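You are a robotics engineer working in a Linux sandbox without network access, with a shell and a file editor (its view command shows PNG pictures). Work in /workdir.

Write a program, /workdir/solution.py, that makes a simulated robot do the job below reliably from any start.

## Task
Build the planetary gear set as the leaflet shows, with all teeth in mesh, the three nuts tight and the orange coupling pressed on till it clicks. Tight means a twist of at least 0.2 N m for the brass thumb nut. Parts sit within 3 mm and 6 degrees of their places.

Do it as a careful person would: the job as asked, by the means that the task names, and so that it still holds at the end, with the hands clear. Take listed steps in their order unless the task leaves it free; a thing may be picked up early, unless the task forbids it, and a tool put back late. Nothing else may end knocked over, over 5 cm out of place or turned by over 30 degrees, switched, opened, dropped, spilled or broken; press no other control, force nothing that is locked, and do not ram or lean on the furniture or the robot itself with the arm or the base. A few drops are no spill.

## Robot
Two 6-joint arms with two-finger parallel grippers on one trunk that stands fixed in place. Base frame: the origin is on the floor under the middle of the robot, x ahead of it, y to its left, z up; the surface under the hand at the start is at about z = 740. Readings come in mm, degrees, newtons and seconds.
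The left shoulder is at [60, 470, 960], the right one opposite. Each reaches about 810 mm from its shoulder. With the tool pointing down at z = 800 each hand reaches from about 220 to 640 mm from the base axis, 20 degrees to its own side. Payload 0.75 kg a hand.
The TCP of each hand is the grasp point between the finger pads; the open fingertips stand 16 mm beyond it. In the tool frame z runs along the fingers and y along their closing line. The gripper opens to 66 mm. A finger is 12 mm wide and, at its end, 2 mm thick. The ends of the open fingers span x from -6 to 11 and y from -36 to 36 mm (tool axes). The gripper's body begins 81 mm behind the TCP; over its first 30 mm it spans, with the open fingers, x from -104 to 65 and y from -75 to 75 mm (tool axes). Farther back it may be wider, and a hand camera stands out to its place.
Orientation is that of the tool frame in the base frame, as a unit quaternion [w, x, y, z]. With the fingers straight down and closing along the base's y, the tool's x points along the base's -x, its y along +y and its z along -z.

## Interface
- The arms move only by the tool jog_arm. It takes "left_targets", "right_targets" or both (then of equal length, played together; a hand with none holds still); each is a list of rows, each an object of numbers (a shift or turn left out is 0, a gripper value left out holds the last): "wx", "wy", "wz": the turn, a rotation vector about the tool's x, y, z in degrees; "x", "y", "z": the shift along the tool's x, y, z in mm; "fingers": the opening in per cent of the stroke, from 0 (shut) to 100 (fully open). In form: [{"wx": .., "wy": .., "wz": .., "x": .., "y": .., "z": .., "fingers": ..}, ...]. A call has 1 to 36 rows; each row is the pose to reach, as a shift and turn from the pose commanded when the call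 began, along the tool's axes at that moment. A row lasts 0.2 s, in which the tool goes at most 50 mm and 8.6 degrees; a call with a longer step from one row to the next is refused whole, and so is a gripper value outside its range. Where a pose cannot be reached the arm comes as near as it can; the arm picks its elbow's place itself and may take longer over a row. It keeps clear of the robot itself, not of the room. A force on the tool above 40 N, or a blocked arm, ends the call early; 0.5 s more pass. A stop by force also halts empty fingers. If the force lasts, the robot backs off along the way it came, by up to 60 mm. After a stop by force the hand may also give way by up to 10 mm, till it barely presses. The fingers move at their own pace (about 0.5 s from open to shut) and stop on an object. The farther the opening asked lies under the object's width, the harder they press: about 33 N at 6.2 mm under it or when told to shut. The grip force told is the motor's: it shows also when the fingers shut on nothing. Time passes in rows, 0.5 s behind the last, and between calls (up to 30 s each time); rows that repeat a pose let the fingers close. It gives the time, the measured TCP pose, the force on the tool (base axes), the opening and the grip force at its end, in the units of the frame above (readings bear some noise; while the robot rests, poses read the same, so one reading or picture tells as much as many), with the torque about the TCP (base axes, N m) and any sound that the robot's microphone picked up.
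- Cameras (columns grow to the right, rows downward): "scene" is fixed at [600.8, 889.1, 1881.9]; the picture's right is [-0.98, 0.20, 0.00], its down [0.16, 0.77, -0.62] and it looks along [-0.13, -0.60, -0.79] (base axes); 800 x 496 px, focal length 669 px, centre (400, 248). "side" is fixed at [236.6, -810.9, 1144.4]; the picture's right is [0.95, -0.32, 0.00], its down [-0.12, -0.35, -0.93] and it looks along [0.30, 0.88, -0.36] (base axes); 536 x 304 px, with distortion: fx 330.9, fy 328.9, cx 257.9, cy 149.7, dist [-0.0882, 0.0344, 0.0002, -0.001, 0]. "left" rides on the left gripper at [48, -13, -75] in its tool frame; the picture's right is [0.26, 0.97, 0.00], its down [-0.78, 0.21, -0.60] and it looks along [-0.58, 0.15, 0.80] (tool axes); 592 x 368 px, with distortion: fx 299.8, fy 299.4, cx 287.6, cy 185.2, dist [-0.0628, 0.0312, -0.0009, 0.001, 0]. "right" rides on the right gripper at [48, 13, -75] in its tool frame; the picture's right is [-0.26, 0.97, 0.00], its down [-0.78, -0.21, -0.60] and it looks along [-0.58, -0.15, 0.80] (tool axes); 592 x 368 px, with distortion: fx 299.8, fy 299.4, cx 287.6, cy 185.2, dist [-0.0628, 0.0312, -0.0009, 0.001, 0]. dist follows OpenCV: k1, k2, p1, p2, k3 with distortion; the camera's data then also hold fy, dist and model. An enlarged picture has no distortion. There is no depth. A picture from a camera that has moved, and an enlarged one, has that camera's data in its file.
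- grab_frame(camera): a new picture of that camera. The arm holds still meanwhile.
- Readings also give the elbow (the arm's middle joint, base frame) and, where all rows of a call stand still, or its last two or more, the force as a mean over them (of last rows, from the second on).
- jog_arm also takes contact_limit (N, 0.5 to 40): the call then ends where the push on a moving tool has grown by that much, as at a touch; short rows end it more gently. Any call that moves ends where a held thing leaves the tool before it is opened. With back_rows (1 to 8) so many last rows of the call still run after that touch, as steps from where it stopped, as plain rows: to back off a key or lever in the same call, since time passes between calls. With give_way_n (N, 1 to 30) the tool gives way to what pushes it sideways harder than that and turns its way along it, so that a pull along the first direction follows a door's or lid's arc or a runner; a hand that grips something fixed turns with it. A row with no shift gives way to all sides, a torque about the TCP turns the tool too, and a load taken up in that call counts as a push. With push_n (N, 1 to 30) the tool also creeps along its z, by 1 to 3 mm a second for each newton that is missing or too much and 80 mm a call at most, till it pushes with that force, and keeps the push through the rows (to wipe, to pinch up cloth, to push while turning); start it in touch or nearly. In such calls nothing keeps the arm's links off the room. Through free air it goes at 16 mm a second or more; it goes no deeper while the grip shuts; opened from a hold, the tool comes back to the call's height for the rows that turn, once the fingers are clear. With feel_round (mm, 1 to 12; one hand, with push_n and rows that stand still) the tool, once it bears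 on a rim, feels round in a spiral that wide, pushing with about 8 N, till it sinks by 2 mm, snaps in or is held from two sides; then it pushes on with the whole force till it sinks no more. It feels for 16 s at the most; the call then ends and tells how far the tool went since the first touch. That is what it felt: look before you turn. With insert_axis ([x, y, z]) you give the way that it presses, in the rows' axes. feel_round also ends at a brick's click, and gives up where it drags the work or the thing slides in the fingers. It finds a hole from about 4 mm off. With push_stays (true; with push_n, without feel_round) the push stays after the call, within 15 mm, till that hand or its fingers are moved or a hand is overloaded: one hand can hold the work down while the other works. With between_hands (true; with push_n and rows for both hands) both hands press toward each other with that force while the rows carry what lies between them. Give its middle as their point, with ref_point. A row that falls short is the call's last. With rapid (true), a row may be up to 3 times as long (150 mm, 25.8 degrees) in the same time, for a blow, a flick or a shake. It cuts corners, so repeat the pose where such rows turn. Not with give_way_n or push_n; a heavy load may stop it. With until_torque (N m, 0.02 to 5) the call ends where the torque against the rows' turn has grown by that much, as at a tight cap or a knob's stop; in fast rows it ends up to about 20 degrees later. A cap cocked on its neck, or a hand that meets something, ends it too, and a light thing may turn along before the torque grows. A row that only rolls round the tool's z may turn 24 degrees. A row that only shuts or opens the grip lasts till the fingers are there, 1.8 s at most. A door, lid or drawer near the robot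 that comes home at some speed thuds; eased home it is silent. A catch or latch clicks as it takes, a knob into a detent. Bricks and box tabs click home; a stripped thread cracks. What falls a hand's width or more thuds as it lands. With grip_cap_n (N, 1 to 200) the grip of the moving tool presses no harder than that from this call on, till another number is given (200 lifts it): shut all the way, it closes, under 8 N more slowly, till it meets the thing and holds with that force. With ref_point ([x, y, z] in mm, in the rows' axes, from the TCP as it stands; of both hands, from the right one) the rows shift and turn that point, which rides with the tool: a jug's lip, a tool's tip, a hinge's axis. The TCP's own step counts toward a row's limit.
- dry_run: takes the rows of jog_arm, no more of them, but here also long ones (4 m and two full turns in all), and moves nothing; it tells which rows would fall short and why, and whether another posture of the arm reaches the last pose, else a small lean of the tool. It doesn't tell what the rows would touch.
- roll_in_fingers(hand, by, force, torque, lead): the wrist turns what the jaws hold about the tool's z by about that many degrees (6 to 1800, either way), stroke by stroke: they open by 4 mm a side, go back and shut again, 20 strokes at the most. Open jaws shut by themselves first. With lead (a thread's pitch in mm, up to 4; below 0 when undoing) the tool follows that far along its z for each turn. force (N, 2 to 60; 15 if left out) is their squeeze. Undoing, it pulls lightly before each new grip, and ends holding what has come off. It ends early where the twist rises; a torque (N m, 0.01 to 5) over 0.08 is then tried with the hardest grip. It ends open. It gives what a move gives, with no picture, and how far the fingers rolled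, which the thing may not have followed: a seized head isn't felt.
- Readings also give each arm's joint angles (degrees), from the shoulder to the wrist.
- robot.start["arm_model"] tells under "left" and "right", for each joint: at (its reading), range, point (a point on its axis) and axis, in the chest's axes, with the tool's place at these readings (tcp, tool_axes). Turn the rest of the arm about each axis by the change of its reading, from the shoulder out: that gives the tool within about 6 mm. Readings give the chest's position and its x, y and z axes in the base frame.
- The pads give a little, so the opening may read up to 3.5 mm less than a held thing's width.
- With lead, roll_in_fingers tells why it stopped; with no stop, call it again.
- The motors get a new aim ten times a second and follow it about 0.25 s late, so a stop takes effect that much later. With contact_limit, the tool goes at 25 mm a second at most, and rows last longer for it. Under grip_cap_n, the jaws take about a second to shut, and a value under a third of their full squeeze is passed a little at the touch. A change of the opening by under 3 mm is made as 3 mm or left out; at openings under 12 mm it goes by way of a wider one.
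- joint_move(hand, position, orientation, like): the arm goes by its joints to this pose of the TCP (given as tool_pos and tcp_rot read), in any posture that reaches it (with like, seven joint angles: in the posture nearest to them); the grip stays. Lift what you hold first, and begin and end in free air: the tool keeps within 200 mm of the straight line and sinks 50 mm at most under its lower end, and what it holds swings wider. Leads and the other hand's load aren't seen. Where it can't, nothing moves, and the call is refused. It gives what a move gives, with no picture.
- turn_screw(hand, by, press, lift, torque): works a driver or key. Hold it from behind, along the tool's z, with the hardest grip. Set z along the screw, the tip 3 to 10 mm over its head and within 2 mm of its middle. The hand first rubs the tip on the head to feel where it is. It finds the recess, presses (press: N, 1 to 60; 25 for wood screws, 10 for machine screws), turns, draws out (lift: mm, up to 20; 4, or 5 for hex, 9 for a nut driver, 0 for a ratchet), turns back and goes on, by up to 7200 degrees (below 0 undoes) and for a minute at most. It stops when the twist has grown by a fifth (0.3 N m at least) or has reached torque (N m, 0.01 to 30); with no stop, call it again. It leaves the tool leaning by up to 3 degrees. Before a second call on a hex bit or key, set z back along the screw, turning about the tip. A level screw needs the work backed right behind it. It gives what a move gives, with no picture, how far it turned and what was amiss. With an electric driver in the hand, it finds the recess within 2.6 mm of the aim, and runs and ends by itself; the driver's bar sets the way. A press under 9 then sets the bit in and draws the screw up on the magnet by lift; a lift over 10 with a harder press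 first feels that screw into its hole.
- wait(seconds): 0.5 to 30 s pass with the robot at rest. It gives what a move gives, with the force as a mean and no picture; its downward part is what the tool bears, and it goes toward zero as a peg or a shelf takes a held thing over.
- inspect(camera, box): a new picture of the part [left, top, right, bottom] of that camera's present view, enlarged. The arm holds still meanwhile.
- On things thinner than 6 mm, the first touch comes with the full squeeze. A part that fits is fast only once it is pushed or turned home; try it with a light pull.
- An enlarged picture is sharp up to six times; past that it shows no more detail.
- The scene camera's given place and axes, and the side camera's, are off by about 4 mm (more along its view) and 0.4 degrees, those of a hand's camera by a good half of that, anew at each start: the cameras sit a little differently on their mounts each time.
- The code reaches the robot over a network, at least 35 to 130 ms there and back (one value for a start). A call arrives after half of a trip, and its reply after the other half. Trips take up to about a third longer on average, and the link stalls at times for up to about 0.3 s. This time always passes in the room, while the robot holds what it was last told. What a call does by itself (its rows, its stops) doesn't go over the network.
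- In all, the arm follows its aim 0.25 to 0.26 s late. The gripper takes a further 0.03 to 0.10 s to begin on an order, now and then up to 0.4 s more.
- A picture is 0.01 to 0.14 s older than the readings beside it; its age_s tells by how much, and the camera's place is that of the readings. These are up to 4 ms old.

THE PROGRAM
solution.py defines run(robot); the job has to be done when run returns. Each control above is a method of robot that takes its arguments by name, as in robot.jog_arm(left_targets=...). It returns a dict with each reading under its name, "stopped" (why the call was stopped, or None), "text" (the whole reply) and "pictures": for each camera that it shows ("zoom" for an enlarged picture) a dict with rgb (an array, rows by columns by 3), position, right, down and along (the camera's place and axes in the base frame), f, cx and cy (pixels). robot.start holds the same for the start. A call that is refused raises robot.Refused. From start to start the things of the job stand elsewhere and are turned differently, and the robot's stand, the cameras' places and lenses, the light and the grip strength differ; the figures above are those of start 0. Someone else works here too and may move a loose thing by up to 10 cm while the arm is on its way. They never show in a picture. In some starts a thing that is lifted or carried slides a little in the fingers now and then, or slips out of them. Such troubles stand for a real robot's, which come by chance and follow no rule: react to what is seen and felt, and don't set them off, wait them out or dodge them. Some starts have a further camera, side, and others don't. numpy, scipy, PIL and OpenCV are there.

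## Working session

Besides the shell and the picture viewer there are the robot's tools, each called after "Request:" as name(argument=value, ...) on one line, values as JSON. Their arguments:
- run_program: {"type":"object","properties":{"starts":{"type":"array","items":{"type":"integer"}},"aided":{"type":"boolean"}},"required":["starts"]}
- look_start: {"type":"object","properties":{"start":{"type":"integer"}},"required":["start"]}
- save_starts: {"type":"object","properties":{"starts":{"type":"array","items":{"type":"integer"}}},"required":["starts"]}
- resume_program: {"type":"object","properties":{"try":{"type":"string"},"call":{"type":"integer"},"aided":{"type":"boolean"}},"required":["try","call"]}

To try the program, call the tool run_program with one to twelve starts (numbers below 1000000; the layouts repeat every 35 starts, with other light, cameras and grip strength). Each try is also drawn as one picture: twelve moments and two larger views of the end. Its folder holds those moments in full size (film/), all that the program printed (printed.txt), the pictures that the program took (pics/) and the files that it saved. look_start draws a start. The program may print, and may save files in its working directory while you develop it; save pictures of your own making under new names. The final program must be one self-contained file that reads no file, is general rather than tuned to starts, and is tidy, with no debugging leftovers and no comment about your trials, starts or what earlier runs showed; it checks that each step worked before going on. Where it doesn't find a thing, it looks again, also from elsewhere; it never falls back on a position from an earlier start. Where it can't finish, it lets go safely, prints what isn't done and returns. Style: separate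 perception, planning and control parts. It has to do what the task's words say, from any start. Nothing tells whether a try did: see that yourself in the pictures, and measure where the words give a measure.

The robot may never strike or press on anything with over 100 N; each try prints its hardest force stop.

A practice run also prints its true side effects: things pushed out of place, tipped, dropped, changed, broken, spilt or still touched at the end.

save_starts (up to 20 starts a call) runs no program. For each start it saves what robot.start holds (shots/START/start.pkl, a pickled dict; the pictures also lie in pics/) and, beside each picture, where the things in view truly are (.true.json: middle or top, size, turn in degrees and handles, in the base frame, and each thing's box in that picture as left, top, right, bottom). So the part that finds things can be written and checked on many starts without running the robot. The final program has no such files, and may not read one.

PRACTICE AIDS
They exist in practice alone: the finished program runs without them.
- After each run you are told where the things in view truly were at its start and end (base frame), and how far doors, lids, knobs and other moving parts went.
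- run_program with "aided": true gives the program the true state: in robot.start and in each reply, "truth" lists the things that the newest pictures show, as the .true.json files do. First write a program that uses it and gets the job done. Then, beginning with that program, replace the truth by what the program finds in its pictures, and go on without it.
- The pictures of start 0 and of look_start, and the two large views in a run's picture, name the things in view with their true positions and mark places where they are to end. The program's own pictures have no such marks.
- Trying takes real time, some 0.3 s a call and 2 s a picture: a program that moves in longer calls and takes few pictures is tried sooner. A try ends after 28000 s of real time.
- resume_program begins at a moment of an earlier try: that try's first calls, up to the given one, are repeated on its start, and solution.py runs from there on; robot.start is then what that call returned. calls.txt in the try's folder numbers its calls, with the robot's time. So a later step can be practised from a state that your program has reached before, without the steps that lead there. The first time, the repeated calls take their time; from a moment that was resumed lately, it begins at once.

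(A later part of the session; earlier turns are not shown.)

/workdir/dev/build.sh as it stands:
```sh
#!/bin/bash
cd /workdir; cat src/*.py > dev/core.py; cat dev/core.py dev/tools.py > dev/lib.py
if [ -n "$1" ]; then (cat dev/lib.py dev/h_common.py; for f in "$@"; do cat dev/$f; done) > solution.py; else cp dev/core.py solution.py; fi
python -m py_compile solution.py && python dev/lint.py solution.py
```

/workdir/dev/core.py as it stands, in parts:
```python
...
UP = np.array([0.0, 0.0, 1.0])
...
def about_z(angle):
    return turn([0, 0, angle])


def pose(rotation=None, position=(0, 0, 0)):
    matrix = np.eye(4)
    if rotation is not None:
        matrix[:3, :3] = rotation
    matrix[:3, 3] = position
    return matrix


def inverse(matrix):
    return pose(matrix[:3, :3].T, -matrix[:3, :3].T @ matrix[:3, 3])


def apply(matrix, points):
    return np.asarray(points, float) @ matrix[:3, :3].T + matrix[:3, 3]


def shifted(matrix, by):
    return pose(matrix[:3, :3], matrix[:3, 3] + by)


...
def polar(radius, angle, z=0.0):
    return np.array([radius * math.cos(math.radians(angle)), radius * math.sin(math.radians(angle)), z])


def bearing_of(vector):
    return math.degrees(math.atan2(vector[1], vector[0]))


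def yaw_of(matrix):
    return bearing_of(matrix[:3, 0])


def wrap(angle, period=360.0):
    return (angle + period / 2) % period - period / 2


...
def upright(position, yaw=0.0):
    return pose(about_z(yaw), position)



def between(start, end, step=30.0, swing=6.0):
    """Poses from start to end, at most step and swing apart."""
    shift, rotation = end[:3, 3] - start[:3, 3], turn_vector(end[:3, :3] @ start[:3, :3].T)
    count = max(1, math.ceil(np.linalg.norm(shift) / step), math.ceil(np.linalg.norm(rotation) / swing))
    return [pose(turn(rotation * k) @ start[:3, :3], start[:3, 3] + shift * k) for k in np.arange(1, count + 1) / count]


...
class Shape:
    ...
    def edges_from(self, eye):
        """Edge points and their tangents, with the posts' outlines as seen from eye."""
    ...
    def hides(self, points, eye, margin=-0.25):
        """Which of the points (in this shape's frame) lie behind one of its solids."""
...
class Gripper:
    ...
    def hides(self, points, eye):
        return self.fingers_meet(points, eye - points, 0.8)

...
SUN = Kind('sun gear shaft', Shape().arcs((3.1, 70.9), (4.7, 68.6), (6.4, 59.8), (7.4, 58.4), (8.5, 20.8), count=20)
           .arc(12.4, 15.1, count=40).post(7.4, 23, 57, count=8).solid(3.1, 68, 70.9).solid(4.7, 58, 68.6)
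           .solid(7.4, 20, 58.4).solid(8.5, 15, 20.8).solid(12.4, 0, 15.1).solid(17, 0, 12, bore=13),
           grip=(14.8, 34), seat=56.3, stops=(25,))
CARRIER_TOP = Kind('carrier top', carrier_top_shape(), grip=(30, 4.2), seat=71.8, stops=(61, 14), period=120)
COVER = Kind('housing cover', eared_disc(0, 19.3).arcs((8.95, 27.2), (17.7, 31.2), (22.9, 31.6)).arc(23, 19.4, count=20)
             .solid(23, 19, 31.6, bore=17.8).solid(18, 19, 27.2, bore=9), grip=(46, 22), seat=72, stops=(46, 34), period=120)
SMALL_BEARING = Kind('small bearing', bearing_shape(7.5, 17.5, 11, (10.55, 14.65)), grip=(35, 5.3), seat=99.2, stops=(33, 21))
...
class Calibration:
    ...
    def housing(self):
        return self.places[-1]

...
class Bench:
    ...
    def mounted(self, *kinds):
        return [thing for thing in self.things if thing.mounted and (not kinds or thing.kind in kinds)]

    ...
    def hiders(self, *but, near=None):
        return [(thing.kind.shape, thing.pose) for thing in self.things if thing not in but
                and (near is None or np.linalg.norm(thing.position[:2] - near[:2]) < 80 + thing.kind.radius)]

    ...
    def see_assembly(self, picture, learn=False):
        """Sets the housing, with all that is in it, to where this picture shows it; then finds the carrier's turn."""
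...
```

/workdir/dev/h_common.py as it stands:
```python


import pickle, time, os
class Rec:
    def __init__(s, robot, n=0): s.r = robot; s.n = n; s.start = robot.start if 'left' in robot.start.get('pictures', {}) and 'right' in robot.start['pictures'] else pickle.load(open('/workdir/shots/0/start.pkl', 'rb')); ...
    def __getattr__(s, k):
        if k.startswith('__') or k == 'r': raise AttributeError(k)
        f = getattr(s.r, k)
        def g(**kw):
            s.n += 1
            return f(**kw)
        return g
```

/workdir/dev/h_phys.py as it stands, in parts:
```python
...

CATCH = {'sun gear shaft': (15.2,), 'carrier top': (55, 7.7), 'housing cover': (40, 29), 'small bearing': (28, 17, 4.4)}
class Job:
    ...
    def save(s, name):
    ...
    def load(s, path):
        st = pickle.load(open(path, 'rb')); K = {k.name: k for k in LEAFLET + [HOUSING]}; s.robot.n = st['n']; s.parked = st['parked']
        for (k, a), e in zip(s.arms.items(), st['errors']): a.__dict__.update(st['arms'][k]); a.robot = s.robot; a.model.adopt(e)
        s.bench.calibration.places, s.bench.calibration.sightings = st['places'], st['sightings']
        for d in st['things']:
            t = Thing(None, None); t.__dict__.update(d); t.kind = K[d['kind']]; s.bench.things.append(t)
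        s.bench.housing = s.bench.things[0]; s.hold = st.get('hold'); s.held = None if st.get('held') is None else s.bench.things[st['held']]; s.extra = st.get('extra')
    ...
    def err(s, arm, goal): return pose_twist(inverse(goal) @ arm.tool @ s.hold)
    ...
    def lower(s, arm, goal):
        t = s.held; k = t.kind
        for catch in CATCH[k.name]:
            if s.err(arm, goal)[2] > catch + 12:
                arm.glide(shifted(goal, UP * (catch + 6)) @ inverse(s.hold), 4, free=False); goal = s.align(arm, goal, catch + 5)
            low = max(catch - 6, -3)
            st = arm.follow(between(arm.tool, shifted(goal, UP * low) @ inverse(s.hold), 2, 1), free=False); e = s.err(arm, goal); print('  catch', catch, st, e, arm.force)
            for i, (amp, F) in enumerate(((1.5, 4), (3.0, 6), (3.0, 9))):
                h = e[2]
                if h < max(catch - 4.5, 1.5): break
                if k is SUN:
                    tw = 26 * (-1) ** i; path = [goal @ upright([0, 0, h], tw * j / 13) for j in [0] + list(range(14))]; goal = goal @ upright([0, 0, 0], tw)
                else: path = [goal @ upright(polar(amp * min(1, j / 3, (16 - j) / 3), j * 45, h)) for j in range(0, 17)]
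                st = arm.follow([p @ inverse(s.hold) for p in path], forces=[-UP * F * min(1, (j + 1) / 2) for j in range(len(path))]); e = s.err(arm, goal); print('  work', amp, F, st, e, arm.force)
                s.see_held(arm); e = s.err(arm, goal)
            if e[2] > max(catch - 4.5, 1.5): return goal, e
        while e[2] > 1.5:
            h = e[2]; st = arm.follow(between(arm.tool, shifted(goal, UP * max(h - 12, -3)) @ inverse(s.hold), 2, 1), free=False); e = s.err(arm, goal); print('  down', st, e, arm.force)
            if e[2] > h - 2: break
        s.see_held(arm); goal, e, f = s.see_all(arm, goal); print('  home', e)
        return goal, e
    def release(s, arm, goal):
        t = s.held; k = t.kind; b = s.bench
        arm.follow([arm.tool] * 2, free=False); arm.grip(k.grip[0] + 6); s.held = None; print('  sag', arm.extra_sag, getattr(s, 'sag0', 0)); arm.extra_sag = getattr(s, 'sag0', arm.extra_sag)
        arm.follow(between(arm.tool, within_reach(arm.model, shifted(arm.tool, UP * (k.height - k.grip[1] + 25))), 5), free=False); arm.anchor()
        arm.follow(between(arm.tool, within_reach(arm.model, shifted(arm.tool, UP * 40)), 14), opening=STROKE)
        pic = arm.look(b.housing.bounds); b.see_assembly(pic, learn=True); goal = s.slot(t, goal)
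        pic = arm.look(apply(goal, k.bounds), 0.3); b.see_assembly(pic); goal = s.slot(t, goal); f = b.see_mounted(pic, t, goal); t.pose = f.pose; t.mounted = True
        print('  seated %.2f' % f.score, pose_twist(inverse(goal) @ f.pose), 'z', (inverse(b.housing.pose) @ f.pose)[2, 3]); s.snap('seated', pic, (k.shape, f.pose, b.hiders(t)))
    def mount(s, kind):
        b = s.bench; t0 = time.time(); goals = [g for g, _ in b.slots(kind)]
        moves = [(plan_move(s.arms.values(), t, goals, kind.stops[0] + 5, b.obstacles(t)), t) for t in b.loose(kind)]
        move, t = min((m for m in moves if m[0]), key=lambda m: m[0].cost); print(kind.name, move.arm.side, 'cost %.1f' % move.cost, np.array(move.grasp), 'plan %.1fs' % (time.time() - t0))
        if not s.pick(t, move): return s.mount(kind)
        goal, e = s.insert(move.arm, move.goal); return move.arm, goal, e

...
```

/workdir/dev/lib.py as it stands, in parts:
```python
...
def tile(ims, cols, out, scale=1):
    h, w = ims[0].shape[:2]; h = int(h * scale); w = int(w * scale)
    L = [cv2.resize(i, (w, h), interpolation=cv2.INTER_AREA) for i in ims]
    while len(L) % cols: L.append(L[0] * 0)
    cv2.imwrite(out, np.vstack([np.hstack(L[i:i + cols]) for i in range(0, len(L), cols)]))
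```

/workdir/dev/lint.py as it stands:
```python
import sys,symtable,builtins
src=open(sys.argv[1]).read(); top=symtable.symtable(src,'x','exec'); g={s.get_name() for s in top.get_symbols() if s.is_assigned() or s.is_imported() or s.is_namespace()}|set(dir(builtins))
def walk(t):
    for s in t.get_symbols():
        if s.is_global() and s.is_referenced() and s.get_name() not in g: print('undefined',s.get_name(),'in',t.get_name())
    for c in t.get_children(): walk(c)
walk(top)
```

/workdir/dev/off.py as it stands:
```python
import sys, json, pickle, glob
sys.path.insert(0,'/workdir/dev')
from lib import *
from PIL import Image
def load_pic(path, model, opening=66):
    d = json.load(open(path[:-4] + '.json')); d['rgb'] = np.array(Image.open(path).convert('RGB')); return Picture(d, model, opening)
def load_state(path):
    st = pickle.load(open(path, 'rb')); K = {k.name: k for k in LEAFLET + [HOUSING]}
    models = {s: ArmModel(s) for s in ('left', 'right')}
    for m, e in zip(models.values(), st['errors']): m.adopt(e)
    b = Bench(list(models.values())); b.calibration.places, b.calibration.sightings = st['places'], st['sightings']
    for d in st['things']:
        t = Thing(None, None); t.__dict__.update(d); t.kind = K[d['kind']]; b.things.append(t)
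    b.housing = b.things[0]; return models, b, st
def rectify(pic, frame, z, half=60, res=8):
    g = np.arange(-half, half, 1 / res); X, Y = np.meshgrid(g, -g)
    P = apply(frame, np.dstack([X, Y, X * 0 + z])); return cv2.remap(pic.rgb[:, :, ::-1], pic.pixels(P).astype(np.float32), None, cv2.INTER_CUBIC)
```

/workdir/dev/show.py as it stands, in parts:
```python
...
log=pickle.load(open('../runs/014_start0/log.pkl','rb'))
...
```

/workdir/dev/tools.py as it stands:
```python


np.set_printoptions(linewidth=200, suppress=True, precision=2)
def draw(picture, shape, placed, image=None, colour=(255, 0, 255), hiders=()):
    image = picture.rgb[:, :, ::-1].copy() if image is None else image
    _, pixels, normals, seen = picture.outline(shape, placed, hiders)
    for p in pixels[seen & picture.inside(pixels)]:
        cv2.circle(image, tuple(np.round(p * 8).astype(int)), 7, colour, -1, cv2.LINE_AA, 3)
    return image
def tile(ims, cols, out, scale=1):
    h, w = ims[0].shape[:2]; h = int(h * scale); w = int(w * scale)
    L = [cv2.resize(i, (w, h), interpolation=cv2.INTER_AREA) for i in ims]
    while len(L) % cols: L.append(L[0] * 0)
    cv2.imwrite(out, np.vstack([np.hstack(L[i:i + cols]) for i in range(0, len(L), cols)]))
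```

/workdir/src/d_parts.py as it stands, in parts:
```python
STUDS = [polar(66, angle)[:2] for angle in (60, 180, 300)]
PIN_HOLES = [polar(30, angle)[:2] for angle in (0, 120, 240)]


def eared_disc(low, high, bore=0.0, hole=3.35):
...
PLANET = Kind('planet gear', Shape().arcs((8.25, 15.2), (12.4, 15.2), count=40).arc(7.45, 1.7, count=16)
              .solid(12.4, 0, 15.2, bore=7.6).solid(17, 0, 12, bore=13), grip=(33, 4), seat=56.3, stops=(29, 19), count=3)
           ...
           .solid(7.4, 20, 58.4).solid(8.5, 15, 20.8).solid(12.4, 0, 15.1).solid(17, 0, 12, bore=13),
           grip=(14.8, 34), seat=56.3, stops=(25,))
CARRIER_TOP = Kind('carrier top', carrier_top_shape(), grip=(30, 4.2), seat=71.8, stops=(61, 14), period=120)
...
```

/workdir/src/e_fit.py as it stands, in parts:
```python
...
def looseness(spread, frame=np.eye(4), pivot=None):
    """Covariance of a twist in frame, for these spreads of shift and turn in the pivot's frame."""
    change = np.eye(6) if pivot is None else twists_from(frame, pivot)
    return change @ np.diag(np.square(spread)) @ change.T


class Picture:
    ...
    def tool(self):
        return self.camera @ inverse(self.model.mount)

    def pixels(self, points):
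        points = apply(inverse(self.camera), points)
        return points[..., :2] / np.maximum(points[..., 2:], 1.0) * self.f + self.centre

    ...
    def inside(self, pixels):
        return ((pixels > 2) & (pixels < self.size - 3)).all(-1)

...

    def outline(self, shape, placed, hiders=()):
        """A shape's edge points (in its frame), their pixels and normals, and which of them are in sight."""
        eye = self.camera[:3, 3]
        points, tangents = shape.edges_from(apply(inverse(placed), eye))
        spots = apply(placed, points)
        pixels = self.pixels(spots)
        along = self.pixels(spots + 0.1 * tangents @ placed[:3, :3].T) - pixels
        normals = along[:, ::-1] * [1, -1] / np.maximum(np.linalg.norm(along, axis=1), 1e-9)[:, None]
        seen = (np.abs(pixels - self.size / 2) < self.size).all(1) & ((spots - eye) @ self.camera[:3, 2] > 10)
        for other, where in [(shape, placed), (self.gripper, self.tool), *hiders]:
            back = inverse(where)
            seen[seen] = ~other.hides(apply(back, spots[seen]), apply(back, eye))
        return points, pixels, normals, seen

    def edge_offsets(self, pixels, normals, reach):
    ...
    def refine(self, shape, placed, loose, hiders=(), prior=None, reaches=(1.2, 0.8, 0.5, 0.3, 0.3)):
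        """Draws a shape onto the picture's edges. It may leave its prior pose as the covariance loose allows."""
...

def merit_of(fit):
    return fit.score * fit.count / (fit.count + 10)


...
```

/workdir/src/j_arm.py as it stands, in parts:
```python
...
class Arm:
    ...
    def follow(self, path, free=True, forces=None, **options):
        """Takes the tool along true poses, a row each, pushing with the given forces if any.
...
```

Request:
resume_program(try="022_start0", call=382)

```text
start 0: the program ran to its end; ended at 514 s after 7 calls; force stops 0; side effects: gs sun is still touched; picture: runs/025_start0/film.png
truly, at the start (base frame, mm): gear housing middle [489.0, 44.0, 790.0], turned -92.0 degrees; large bearing middle [431.0, 230.0, 746.0], turned -111.0 degrees; planet carrier middle [472.0, 442.0, 762.0], turned 176.0 degrees; planet pin middle [543.0, 169.0, 756.0], turned -72.0 degrees; bronze bush middle [491.0, 276.0, 749.0], turned 170.0 degrees; planet gear middle [297.0, 392.0, 748.0], turned -13.0 degrees; planet pin middle [671.0, 353.0, 756.0], turned -100.0 degrees; bronze bush middle [373.0, 359.0, 749.0], turned -44.0 degrees; planet gear middle [324.0, -14.0, 748.0], turned -109.0 degrees; planet pin middle [438.0, 351.0, 756.0], turned 20.0 degrees; bronze bush middle [477.0, 369.0, 749.0], turned 54.0 degrees; planet gear middle [404.0, 308.0, 748.0], turned 176.0 degrees; ring gear middle [522.0, -142.0, 749.0], turned 6.0 degrees; sun gear shaft middle [278.0, 331.0, 775.0], turned 134.0 degrees; carrier top middle [599.0, -301.0, 745.0], turned 168.0 degrees; housing cover middle [318.0, -160.0, 756.0], turned -86.0 degrees
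truly, at the end (base frame, mm): gear housing middle [437.0, 108.0, 790.0], turned -92.0 degrees; large bearing middle [437.0, 104.0, 776.0], turned -107.0 degrees; planet carrier middle [436.0, 112.0, 793.0], turned 92.0 degrees; planet pin middle [464.0, 93.0, 803.0], turned -78.0 degrees; bronze bush middle [436.0, 134.0, 804.0], turned 134.0 degrees; planet gear middle [413.0, 89.0, 805.0], turned -1.0 degrees; planet pin middle [413.0, 89.0, 803.0], turned -145.0 degrees; bronze bush middle [413.0, 89.0, 804.0], turned -89.0 degrees; planet gear middle [436.0, 133.0, 805.0], turned -76.0 degrees; planet pin middle [436.0, 134.0, 803.0], turned -10.0 degrees; planet gear middle [464.0, 93.0, 805.0], turned 151.0 degrees; ring gear middle [428.0, 100.0, 803.0], turned 28.0 degrees; sun gear shaft middle [437.0, 105.0, 846.0], turned 148.0 degrees; carrier top middle [599.0, -301.0, 745.0], turned 168.0 degrees; housing cover middle [318.0, -160.0, 756.0], turned -86.0 degrees; small bearing middle [514.0, -257.0, 745.0], turned 87.0 degrees
  catch 15.2 None [ 1.61 -0.25 14.15 -0.2  -0.61 -0.25] [ 3.4 -4.1 10.2]
  work 1.5 4 None [ 0.62 -0.   13.92  0.03 -0.16 -1.  ] [ 2.5 -1.8 10.6]
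  held 0.76 n104 [-0.68  0.23  0.16  0.36  1.03 -0.  ]
  work 3.0 6 None [ 2.03 -0.44 12.97 -0.24 -0.22  0.94] [ 6.4 -5.   9.1]
  held 0.80 n103 [-1.76  0.69  0.52  1.29  3.14  0.1 ]
  work 3.0 9 None [ 0.93  0.49 12.82  0.15 -0.35 -0.89] [-0.2  0.3 11.3]
  held 0.81 n102 [-0.72  0.4   0.76  0.87  1.34  0.  ]
```

```bash
cd /workdir && cat > dev/r3.py <<'EOF'
def run(robot):
    j = Job(Rec(robot)); j.load('/workdir/runs/019_start0/s0.pkl')
    arm, goal, e = j.mount(SUN); j.release(arm, goal)
EOF
dev/build.sh h_phys.py r3.py
```

```text
(no output)
```

Request:
resume_program(try="019_start0", call=109)

```text
start 0: the program ran to its end; ended at 199 s after 23 calls; force stops 0; side effects: none; picture: runs/026_start0/film.png
truly, at the start (base frame, mm): gear housing middle [489.0, 44.0, 790.0], turned -92.0 degrees; large bearing middle [431.0, 230.0, 746.0], turned -111.0 degrees; planet carrier middle [472.0, 442.0, 762.0], turned 176.0 degrees; planet pin middle [543.0, 169.0, 756.0], turned -72.0 degrees; bronze bush middle [491.0, 276.0, 749.0], turned 170.0 degrees; planet gear middle [297.0, 392.0, 748.0], turned -13.0 degrees; planet pin middle [671.0, 353.0, 756.0], turned -100.0 degrees; bronze bush middle [373.0, 359.0, 749.0], turned -44.0 degrees; planet gear middle [324.0, -14.0, 748.0], turned -109.0 degrees; planet pin middle [438.0, 351.0, 756.0], turned 20.0 degrees; bronze bush middle [477.0, 369.0, 749.0], turned 54.0 degrees; planet gear middle [404.0, 308.0, 748.0], turned 176.0 degrees; ring gear middle [522.0, -142.0, 749.0], turned 6.0 degrees; sun gear shaft middle [278.0, 331.0, 775.0], turned 134.0 degrees; carrier top middle [599.0, -301.0, 745.0], turned 168.0 degrees; housing cover middle [318.0, -160.0, 756.0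], turned -86.0 degrees
truly, at the end (base frame, mm): gear housing middle [437.0, 108.0, 790.0], turned -92.0 degrees; large bearing middle [437.0, 104.0, 776.0], turned -108.0 degrees; planet carrier middle [438.0, 111.0, 793.0], turned 88.0 degrees; planet pin middle [543.0, 169.0, 756.0], turned -72.0 degrees; bronze bush middle [491.0, 276.0, 749.0], turned 170.0 degrees; planet gear middle [297.0, 392.0, 748.0], turned -13.0 degrees; planet pin middle [671.0, 353.0, 756.0], turned -100.0 degrees; bronze bush middle [373.0, 359.0, 749.0], turned -44.0 degrees; planet gear middle [324.0, -14.0, 748.0], turned -109.0 degrees; planet pin middle [438.0, 351.0, 756.0], turned 20.0 degrees; bronze bush middle [477.0, 369.0, 749.0], turned 54.0 degrees; planet gear middle [404.0, 308.0, 748.0], turned 176.0 degrees; ring gear middle [522.0, -142.0, 749.0], turned 6.0 degrees; sun gear shaft middle [437.0, 103.0, 831.0], turned 121.0 degrees; carrier top middle [599.0, -301.0, 745.0], turned 168.0 degrees; housing cover middle [318.0, -160.0, 756.0], turned -86.0 degrees
sun gear shaft left cost 0.0 [  0.   -31.46   0.     0.  ] plan 0.0s
 found 0.78 [-5.39 -3.87 -0.38]
 grasp err [ 1.17 -1.18  0.45] [ 0.13 -0.41  0.64] width 13.4 F 32.9 moved [ 0.3  -0.02  0.2 ]
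  held 0.78 n105 [-0.21 -0.12 -0.36  0.42  0.09  0.01]
 lifted None 13.4 [ 0.8 -1.8 -8.3]
  held 0.80 n105 [-0.05 -0.    0.01 -0.02  0.04 -0.  ]
  align 0.71 [-1.57  0.09 28.69  0.02  0.31 -0.27]
  align 0.71 [-0.59 -0.34 26.61 -0.17  0.06  0.01]
saved above_sun_gear_shaft call 122 t 186.8
  catch 15.2 None [ 0.45 -0.31  8.55 -0.15  0.05 -0.08] [-0.1 -0.3  3.6]
  down None [ 0.61 -0.42 -0.94 -0.19 -0.05 -0.26] [ 0.8 -0.8  9.3]
  held 0.82 n104 [-0.44  0.2   0.16  0.27  0.54 -0.  ]
  home [ 0.13 -0.26 -0.67  0.21  0.35 -0.21]
  sag [-0.05 -0.02  0.14 -0.02  0.04 -0.13] [-0.06 -0.01  0.03  0.07  0.02 -0.25]
  seated 0.80 [ 0.21 -0.35 -0.92  0.12  0.13 -0.21] z 55.37587887250572
```

```bash
cd /workdir && ls shots/0 shots/0/pics; head -c 900 shots/0/pics/*scene*.true.json; python - <<'EOF'
import pickle,cv2,numpy as np,glob
fs=sorted(glob.glob('/workdir/runs/026_start0/pics/*.png')); print(len(fs))
L=pickle.load(open('/workdir/runs/014_start0/log.pkl','rb')); print(type(L),len(L)); print([ (k if not hasattr(k,'keys') else list(k.keys())) for k in (L[:1] if isinstance(L,list) else L)])
EOF
cat dev/show.py
```

```text
shots/0:
pics
start.pkl

shots/0/pics:
000_left.json
000_left.png
000_left.true.json
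000_right.json
000_right.png
000_right.true.json
000_scene.json
000_scene.png
000_scene.true.json
000_side.json
000_side.png
000_side.true.json
{"time_s": 0.0, "things": [{"name": "gear housing", "centre": [489.0, 44.0, 790.0], "size": [168.0, 160.0, 101.0], "yaw": -92.0, "tilt": 0, "foot_top_z": [740.0, 841.0], "box": [326, 210, 412, 295]}, {"name": "large bearing", "centre": [431.0, 230.0, 746.0], "size": [42.0, 42.0, 12.0], "yaw": -111.0, "tilt": 0, "foot_top_z": [740.0, 752.0], "box": [403, 316, 425, 337]}, {"name": "planet carrier", "centre": [472.0, 442.0, 762.0], "size": [65.0, 72.0, 44.0], "yaw": 176.0, "tilt": 0, "foot_top_z": [740.0, 784.0], "box": [396, 412, 436, 454]}, {"name": "planet pin", "centre": [543.0, 169.0, 756.0], "size": [10.0, 10.0, 33.0], "yaw": -72.0, "tilt": 0, "foot_top_z": [740.0, 773.0], "box": [349, 302, 355, 314]}, {"name": "bronze bush", "centre": [491.0, 276.0, 749.0], "size": [22.0, 22.0, 17.0], "yaw": 170.0, "tilt": 0, "foot_top_z": [740.0, 757.0], "box": [382, 347, 394, 360]}, {"name": "plane10
<class 'list'> 80
[['name', 'side', 'joints', 'opening', 'guess', 'cam', 'data']]
from lib_old import *
import pickle,sys
log=pickle.load(open('../runs/014_start0/log.pkl','rb'))
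def pics(name): return [e for e in log if e['name']==name]
if __name__=='__main__':
    ims=[]
    for n in sys.argv[2:]: ims+=[e['data']['rgb'][:,:,::-1] for e in pics(n)][:int(sys.argv[1])]
    tile(ims,3,'../v/a.png',1)
```

```bash
cd /workdir && python - <<'EOF'
import pickle,cv2,numpy as np,glob
L=pickle.load(open('/workdir/runs/014_start0/log.pkl','rb'))
S=[e for e in L if e['name'].startswith('sun')]; P=[e for e in L if e['name'].startswith('planet gear')]
print(len(S),len(P))
I=[cv2.resize(e['data']['rgb'][:,:,::-1][:,100:490],None,fx=1.3,fy=1.3,interpolation=cv2.INTER_CUBIC) for e in (S[:4]+P[:4])]
cv2.imwrite('v/b.png',np.vstack([np.hstack(I[:4]),np.hstack(I[4:8])]))
EOF
```

```text
3 0Traceback (most recent call last):
  File "<stdin>", line 6, in <module>
    return _nx.concatenate(arrs, 1, dtype=dtype, casting=casting)
           ~~~~~~~~~~~~~~~^^^^^^^^^^^^^^^^^^^^^^^^^^^^^^^^^^^^^^^
ValueError: need at least one array to concatenate
```

View /workdir/v/b.png

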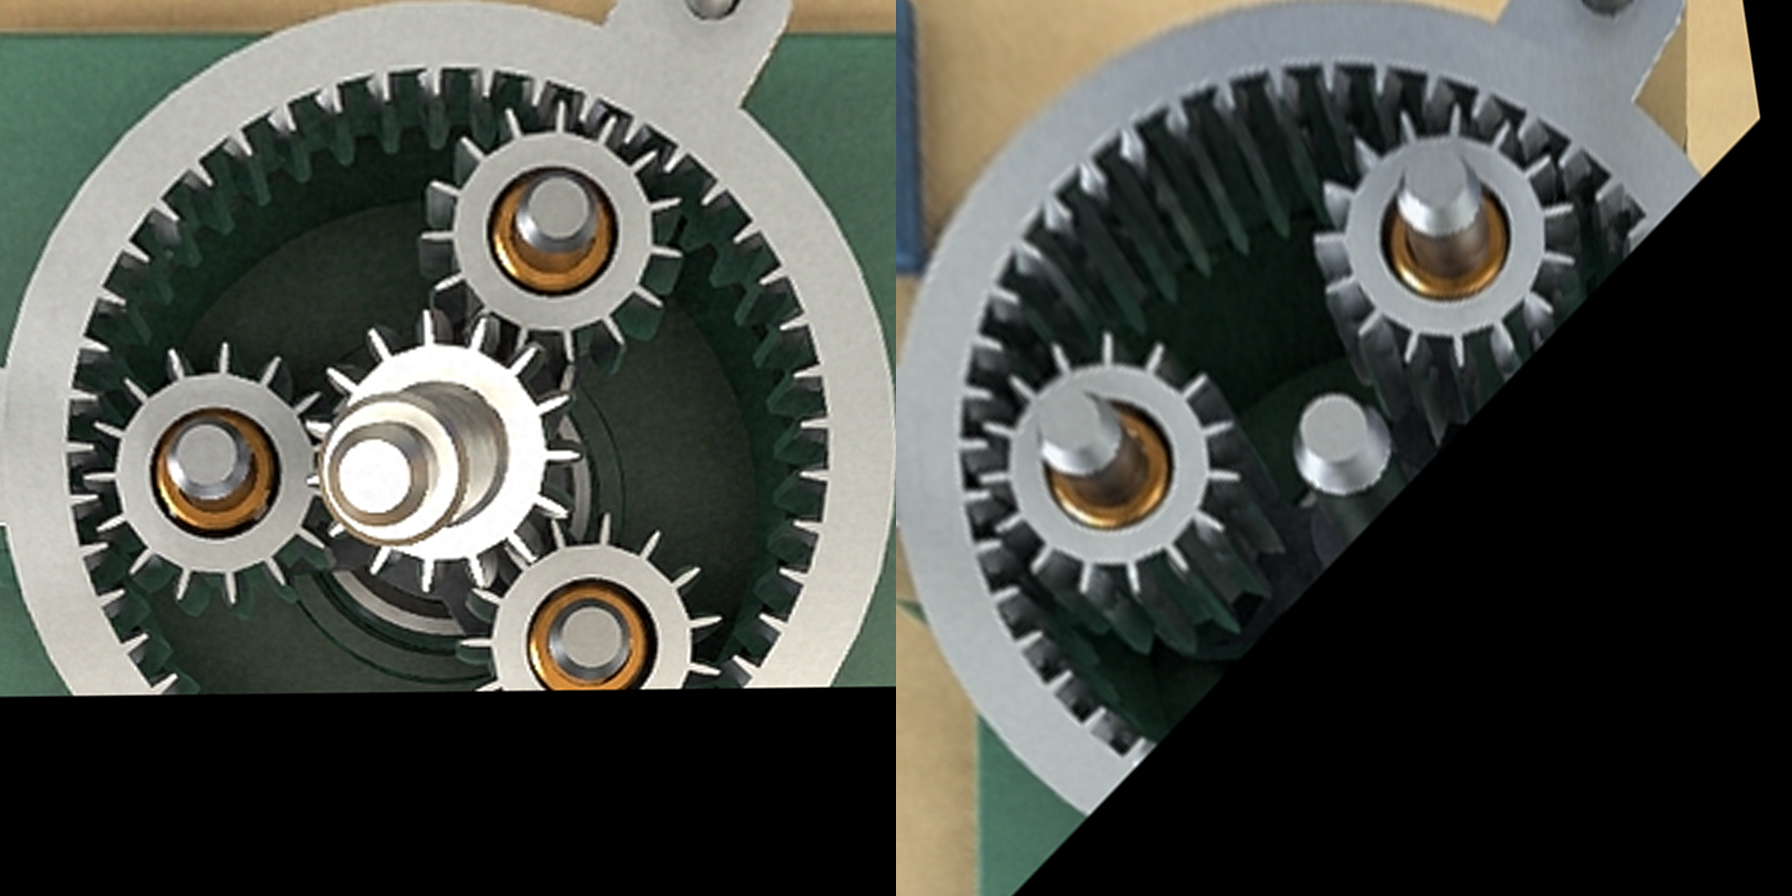

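```bash
cd /workdir && rm v/b.png; python - <<'EOF'
import pickle,cv2,numpy as np,glob
L=pickle.load(open('/workdir/runs/014_start0/log.pkl','rb'))
print(set(e['name'] for e in L))
S=[e for e in L if 'sun' in e['name']]; P=[e for e in L if 'planet' in e['name'] or e['name']=='gear']
print(len(S),len(P))
I=[cv2.resize(e['data']['rgb'][:,:,::-1][:,100:490],None,fx=1.5,fy=1.5,interpolation=cv2.INTER_CUBIC) for e in (S[:3]+P[:3])]
cv2.imwrite('v/b.png',np.vstack([np.hstack(I[:3]),np.hstack(I[3:6])]))
EOF
```

```text
{'sun', 'planet', 'nut', 'top', 'housing', 'small', 'cover', 'fingers', 'bearing', 'pin', 'ring', 'carrier', 'bush', 'coupling', 'own'}
3 5
```

View /workdir/v/b.png

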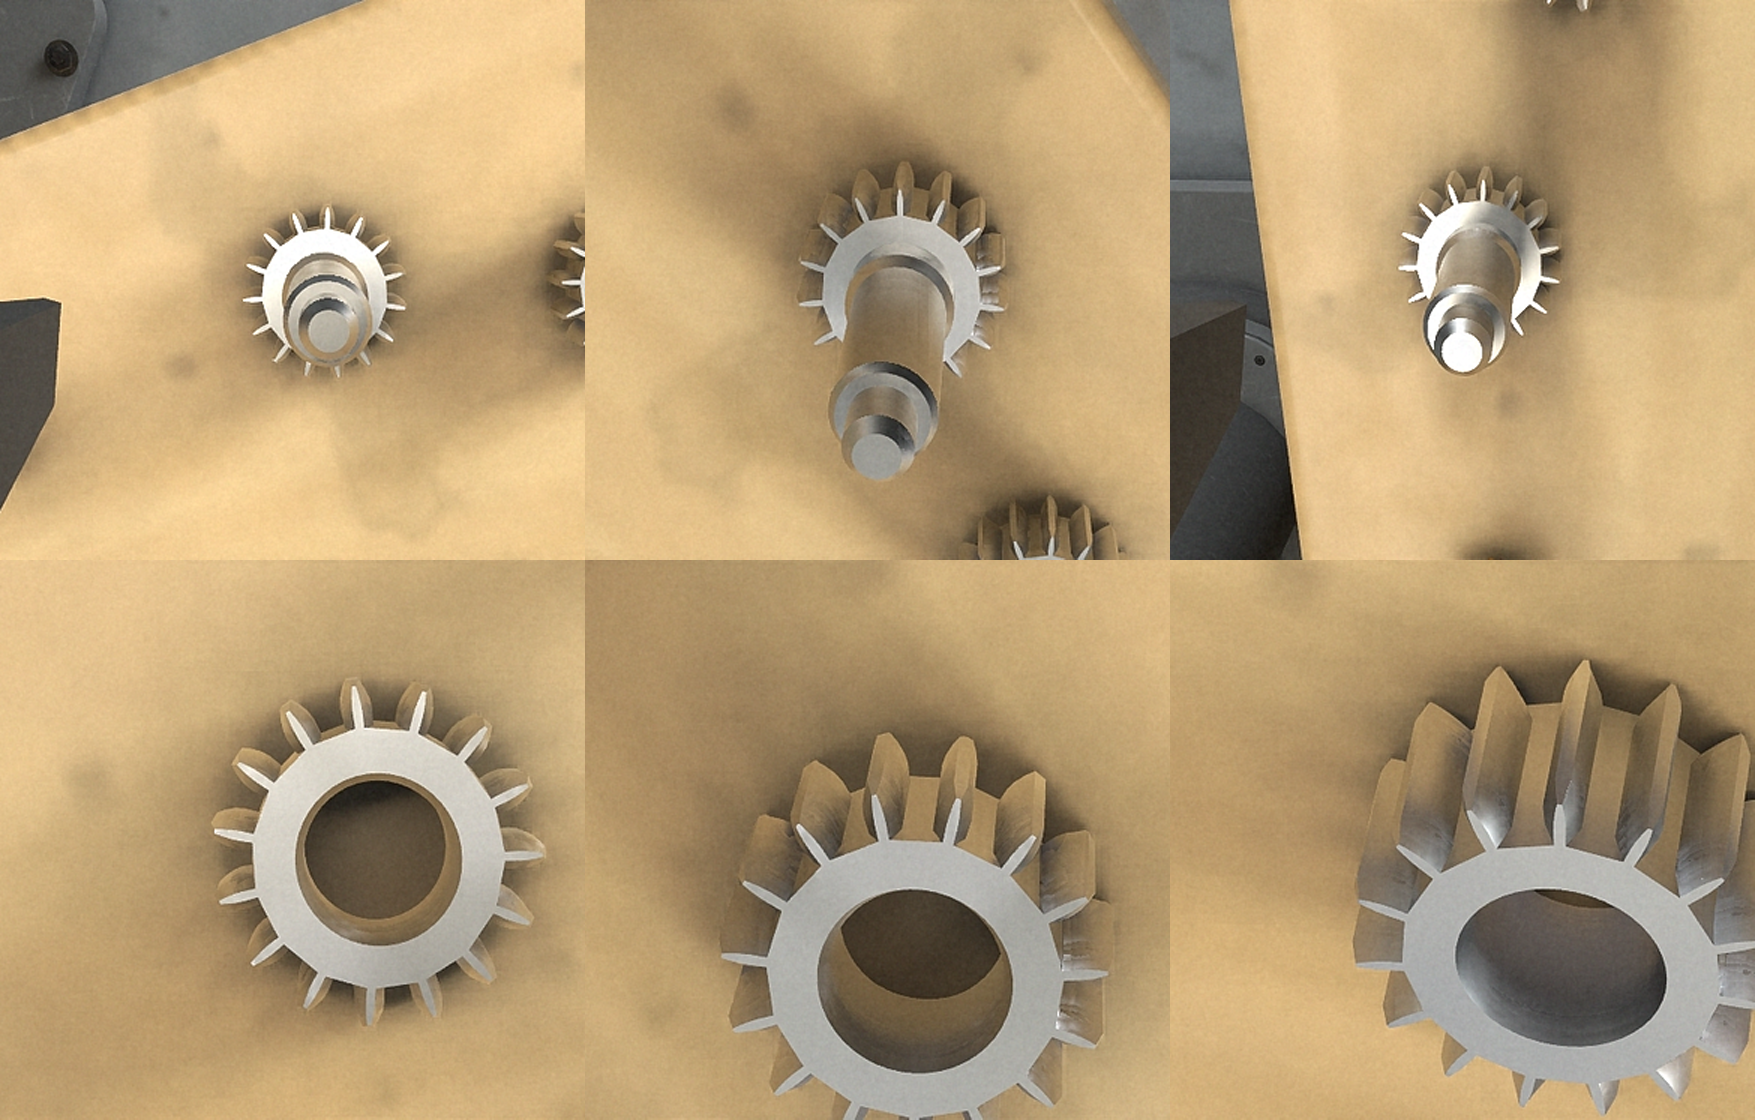

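```bash
cd /workdir && python - <<'EOF'
p='src/e_fit.py'; s=open(p).read()
s=s.replace('''    def outline(self, shape, placed, hiders=()):
        """A shape's edge points (in its frame), their pixels and normals, and which of them are in sight."""
        eye = self.camera[:3, 3]
        points, tangents = shape.edges_from(apply(inverse(placed), eye))
''','''    def tones(self, points):
        return cv2.remap(self.tone, self.pixels(points).astype(np.float32), None, cv2.INTER_LINEAR)

    def in_sight(self, points, hiders):
        eye = self.camera[:3, 3]
        seen = (np.abs(self.pixels(points) - self.size / 2) < self.size).all(1) & ((points - eye) @ self.camera[:3, 2] > 10)
        for shape, placed in [(self.gripper, self.tool), *hiders]:
            back = inverse(placed)
            seen[seen] = ~shape.hides(apply(back, points[seen]), apply(back, eye))
        return seen

    def outline(self, shape, placed, hiders=()):
        """A shape's edge points (in its frame), their pixels and normals, and which of them are in sight."""
        points, tangents = shape.edges_from(apply(inverse(placed), self.camera[:3, 3]))
''')
s=s.replace('''        seen = (np.abs(pixels - self.size / 2) < self.size).all(1) & ((spots - eye) @ self.camera[:3, 2] > 10)
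        for other, where in [(shape, placed), (self.gripper, self.tool), *hiders]:
            back = inverse(where)
            seen[seen] = ~other.hides(apply(back, spots[seen]), apply(back, eye))
        return points, pixels, normals, seen
''','''        return points, pixels, normals, self.in_sight(spots, [(shape, placed), *hiders])
''')
s=s.replace('''

def merit_of(fit):''','''
    def tooth_turn(self, shape, placed, hiders=()):
        """By how much a gear must be turned for a tooth to lie along its x, and how clearly the picture shows it.

        Each tooth ends in a thin ridge that looks like the gear's face.
        """
        spots = np.array([[polar(radius, angle, 15.2) for angle in range(360)] for radius in (11, 13.4, 14.2, 15, 15.6)])
        spots = apply(placed, spots)
        seen = self.in_sight(spots.reshape(-1, 3), [(shape, placed), *hiders]).reshape(5, 360) & self.inside(self.pixels(spots))
        tones, seen = self.tones(spots), seen.all(0)
        unlike = np.minimum(np.linalg.norm(tones[1:] - tones[0], axis=2), 0.5).mean(0)
        ridge = (np.minimum(np.roll(unlike, 4), np.roll(unlike, -4)) - unlike) * (seen & np.roll(seen, 4) & np.roll(seen, -4))
        scores = ridge.reshape(-1, TOOTH).sum(0) / (seen.sum() / TOOTH + 2)
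        scores = (2 * scores + np.roll(scores, 1) + np.roll(scores, -1)) / 4
        return wrap(int(scores.argmax()), TOOTH), float(scores.max())


def merit_of(fit):''')
open(p,'w').write(s)
p='src/d_parts.py'; s=open(p).read()
s=s.replace("PIN_HOLES = [polar(30, angle)[:2] for angle in (0, 120, 240)]\n","PIN_HOLES = [polar(30, angle)[:2] for angle in (0, 120, 240)]\nTOOTH = 24                                          # the turn from tooth to tooth of sun and planets\n")
s=s.replace("seat=56.3, stops=(25,))","seat=55.6, stops=(26,))")
open(p,'w').write(s)
EOF
dev/build.sh; cat > dev/t.py <<'EOF'
from off import *
ims=[]
def show(pic,b,things):
    im=pic.rgb[:,:,::-1].copy()
    for t in things:
        hid=b.hiders(t); f=pic.refine(t.kind.shape,t.pose,looseness((1,1,.5,1,1,5)),hid)
        a,sc=pic.tooth_turn(t.kind.shape,f.pose,hid); P=f.pose@pose(about_z(a)); rel=inverse(b.housing.pose)@P; phi=bearing_of(rel[:3,3])
        print('  ',t.kind.name,'fit %.2f'%f.score,'r %.1f phi %.1f'%(np.hypot(*rel[:2,3]),phi),'yaw %.1f score %.3f'%(wrap(yaw_of(P),24),sc),'ring phase %.1f'%wrap(yaw_of(rel)+2*phi,24), 'sun gap %.1f'%wrap(2*phi-yaw_of(rel),24))
        for k in range(15):
            q=pic.pixels(apply(P,polar(14.5,24*k,15.2))); cv2.circle(im,tuple(np.round(q*8).astype(int)),10,(255,0,255),-1,cv2.LINE_AA,3)
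    ims.append(im)
m,b,st=load_state('../runs/019_start0/s9.pkl')
for f in sorted(glob.glob('../runs/019_start0/pics/*.png'))[-2:]:
    pic=load_pic(f,m['left']); print(f,b.see_assembly(pic).score); show(pic,b,b.mounted(PLANET))
m,b,st=load_state('../runs/020_start0/ring.pkl')
for f in sorted(glob.glob('../runs/020_start0/pics/*.png'))[-1:]:
    pic=load_pic(f,m['right']); print(f,b.see_assembly(pic).score); show(pic,b,b.mounted(PLANET))
m,b,st=load_state('../runs/022_start0/above_sun_gear_shaft.pkl'); sun=b.things[st['held']]
for f in ['../runs/022_start0/pics/%d_zoom.png'%i for i in (425,426,429,431,434,436)]:
    try: pic=load_pic(f,m['left'],13.4)
    except Exception as e: print(e); continue
    sun.pose=pic.tool@st['hold']; print(f,b.see_assembly(pic).score); show(pic,b,b.mounted(PLANET)+[sun])
tile(ims,3,'../v/a.png',1)
EOF
cd dev; ls ../runs/022_start0/pics/*.png | tr '\n' ' '; python t.py
```

```text
../runs/022_start0/pics/416_zoom.png ../runs/022_start0/pics/419_zoom.png ../runs/022_start0/pics/424_zoom.png ../runs/022_start0/pics/426_zoom.png ../runs/022_start0/pics/427_zoom.png ../runs/022_start0/pics/429_zoom.png ../runs/022_start0/pics/431_zoom.png ../runs/022_start0/pics/434_zoom.png ../runs/022_start0/pics/436_zoom.png ../runs/022_start0/pics/438_zoom.png ../runs/022_start0/pics/443_zoom.png ../runs/022_start0/pics/444_zoom.png ../runs/019_start0/pics/380_zoom.png 0.7675179609450778
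   planet gear fit 0.96 r 29.5 phi 62.6 yaw -11.4 score 0.064 ring phase -9.9 sun gap -3.6
   planet gear fit 0.95 r 29.4 phi -55.9 yaw 1.4 score 0.123 ring phase 5.9 sun gap 10.5
   planet gear fit 0.95 r 29.7 phi -176.2 yaw -1.1 score 0.070 ring phase 2.8 sun gap -11.6
../runs/019_start0/pics/381_zoom.png 0.7752653580055817
   planet gear fit 0.00 r 29.6 phi 62.2 yaw 4.5 score 0.000 ring phase 5.0 sun gap 3.6
   planet gear fit 0.86 r 29.3 phi -55.9 yaw 1.3 score 0.325 ring phase 5.8 sun gap 10.7
   planet gear fit 0.91 r 29.8 phi -176.3 yaw -1.2 score 0.212 ring phase 2.3 sun gap -11.7
../runs/020_start0/pics/414_zoom.png 0.843251584336288
   planet gear fit 0.88 r 29.5 phi 64.8 yaw -7.5 score 0.064 ring phase -1.6 sun gap -3.2
   planet gear fit 0.00 r 29.0 phi -53.1 yaw -7.7 score 0.000 ring phase 2.5 sun gap 1.2
   planet gear fit 0.90 r 29.6 phi -175.5 yaw -2.2 score 0.062 ring phase 3.1 sun gap -9.2
[Errno 2] No such file or directory: '../runs/022_start0/pics/425_zoom.json'
../runs/022_start0/pics/426_zoom.png 0.7711850030686778
   planet gear fit 0.00 r 29.6 phi 61.4 yaw 4.0 score 0.000 ring phase 3.1 sun gap 2.5
   planet gear fit 0.89 r 29.2 phi -56.9 yaw -0.1 score 0.160 ring phase 2.4 sun gap 10.1
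   planet gear fit 0.90 r 29.6 phi -176.4 yaw -1.7 score 0.154 ring phase 1.9 sun gap -11.4
   sun gear shaft fit 0.77 r 1.7 phi -157.3 yaw 1.4 score 0.101 ring phase -4.9 sun gap -0.2
../runs/022_start0/pics/429_zoom.png 0.709139781703924
   planet gear fit 0.00 r 29.5 phi 61.4 yaw 4.0 score 0.000 ring phase 3.1 sun gap 2.6
   planet gear fit 0.92 r 29.2 phi -57.0 yaw -0.2 score 0.056 ring phase 2.2 sun gap 10.0
   planet gear fit 0.96 r 29.7 phi -176.4 yaw -1.7 score 0.088 ring phase 1.7 sun gap -11.4
   sun gear shaft fit 0.77 r 1.6 phi -154.5 yaw 1.7 score 0.100 ring phase 0.9 sun gap 5.0
../runs/022_start0/pics/431_zoom.png 0.7363498481679648
   planet gear fit 0.00 r 29.6 phi 61.6 yaw 4.0 score 0.000 ring phase 3.4 sun gap 2.9
   planet gear fit 0.93 r 29.2 phi -56.7 yaw -0.2 score 0.066 ring phase 2.8 sun gap 10.5
   planet gear fit 0.95 r 29.7 phi -176.5 yaw -1.7 score 0.096 ring phase 1.5 sun gap -11.7
   sun gear shaft fit 0.78 r 1.1 phi -103.8 yaw 1.6 score 0.123 ring phase 6.3 sun gap 10.4
../runs/022_start0/pics/434_zoom.png 0.7549718685264478
   planet gear fit 0.00 r 29.8 phi 61.0 yaw 4.8 score 0.000 ring phase 2.9 sun gap 1.0
   planet gear fit 0.90 r 30.1 phi -55.0 yaw -5.3 score 0.217 ring phase 0.8 sun gap -4.8
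   planet gear fit 0.93 r 29.1 phi -175.5 yaw -2.9 score 0.188 ring phase 2.2 sun gap -8.3
   sun gear shaft fit 0.76 r 0.9 phi 10.8 yaw 2.7 score 0.164 ring phase -3.6 sun gap -1.2
../runs/022_start0/pics/436_zoom.png 0.7244256248646433
   planet gear fit 0.00 r 29.5 phi 59.9 yaw 3.3 score 0.000 ring phase -0.9 sun gap 0.4
   planet gear fit 0.91 r 29.1 phi -58.3 yaw 0.1 score 0.181 ring phase -0.3 sun gap 7.3
   planet gear fit 0.92 r 29.7 phi -179.9 yaw 1.6 score 0.183 ring phase -2.0 sun gap 2.6
   sun gear shaft fit 0.79 r 1.3 phi 101.4 yaw 6.4 score 0.133 ring phase -10.6 sun gap 8.4
```

```bash
cd /workdir && python - <<'EOF'
p='dev/h_phys.py'; s=open(p).read()
s=s.replace("""                if k is SUN:
                    tw = 26 * (-1) ** i; path = [goal @ upright([0, 0, h], tw * j / 13) for j in [0] + list(range(14))]; goal = goal @ upright([0, 0, 0], tw)
                else: path""","""                if k is SUN:
                    up = shifted(goal, UP * (catch + 3)); goal = goal @ upright([0, 0, 0], (12, -6, -12)[i]); up2 = shifted(goal, UP * (catch + 3))
                    path = between(arm.tool @ s.hold, up, 2) + between(up, up2, 2, 4) + between(up2, shifted(goal, UP * low), 2)
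                    st = arm.follow([p @ inverse(s.hold) for p in path], free=False); e = s.err(arm, goal); print('  again', st, e, arm.force); continue
                path""")
s=s.replace("'sun gear shaft': (15.2,)","'sun gear shaft': (16,)")
open(p,'w').write(s)
EOF
cat > dev/r3.py <<'EOF'
def run(robot):
    j = Job(Rec(robot)); j.load('/workdir/runs/022_start0/above_sun_gear_shaft.pkl'); arm = j.arms['left']
    goal, e = j.lower(arm, shifted(j.extra, -0.7 * UP))
    if e[2] > 3: return
    j.release(arm, goal); j.save('sun')
    for k in (CARRIER_TOP, COVER, SMALL_BEARING):
        arm, goal, e = j.mount(k)
        if e[2] > 3: break
        j.release(arm, goal); j.save(k.name.replace(' ', '_'))
EOF
dev/build.sh h_phys.py r3.py
```

```text
(no output)
```

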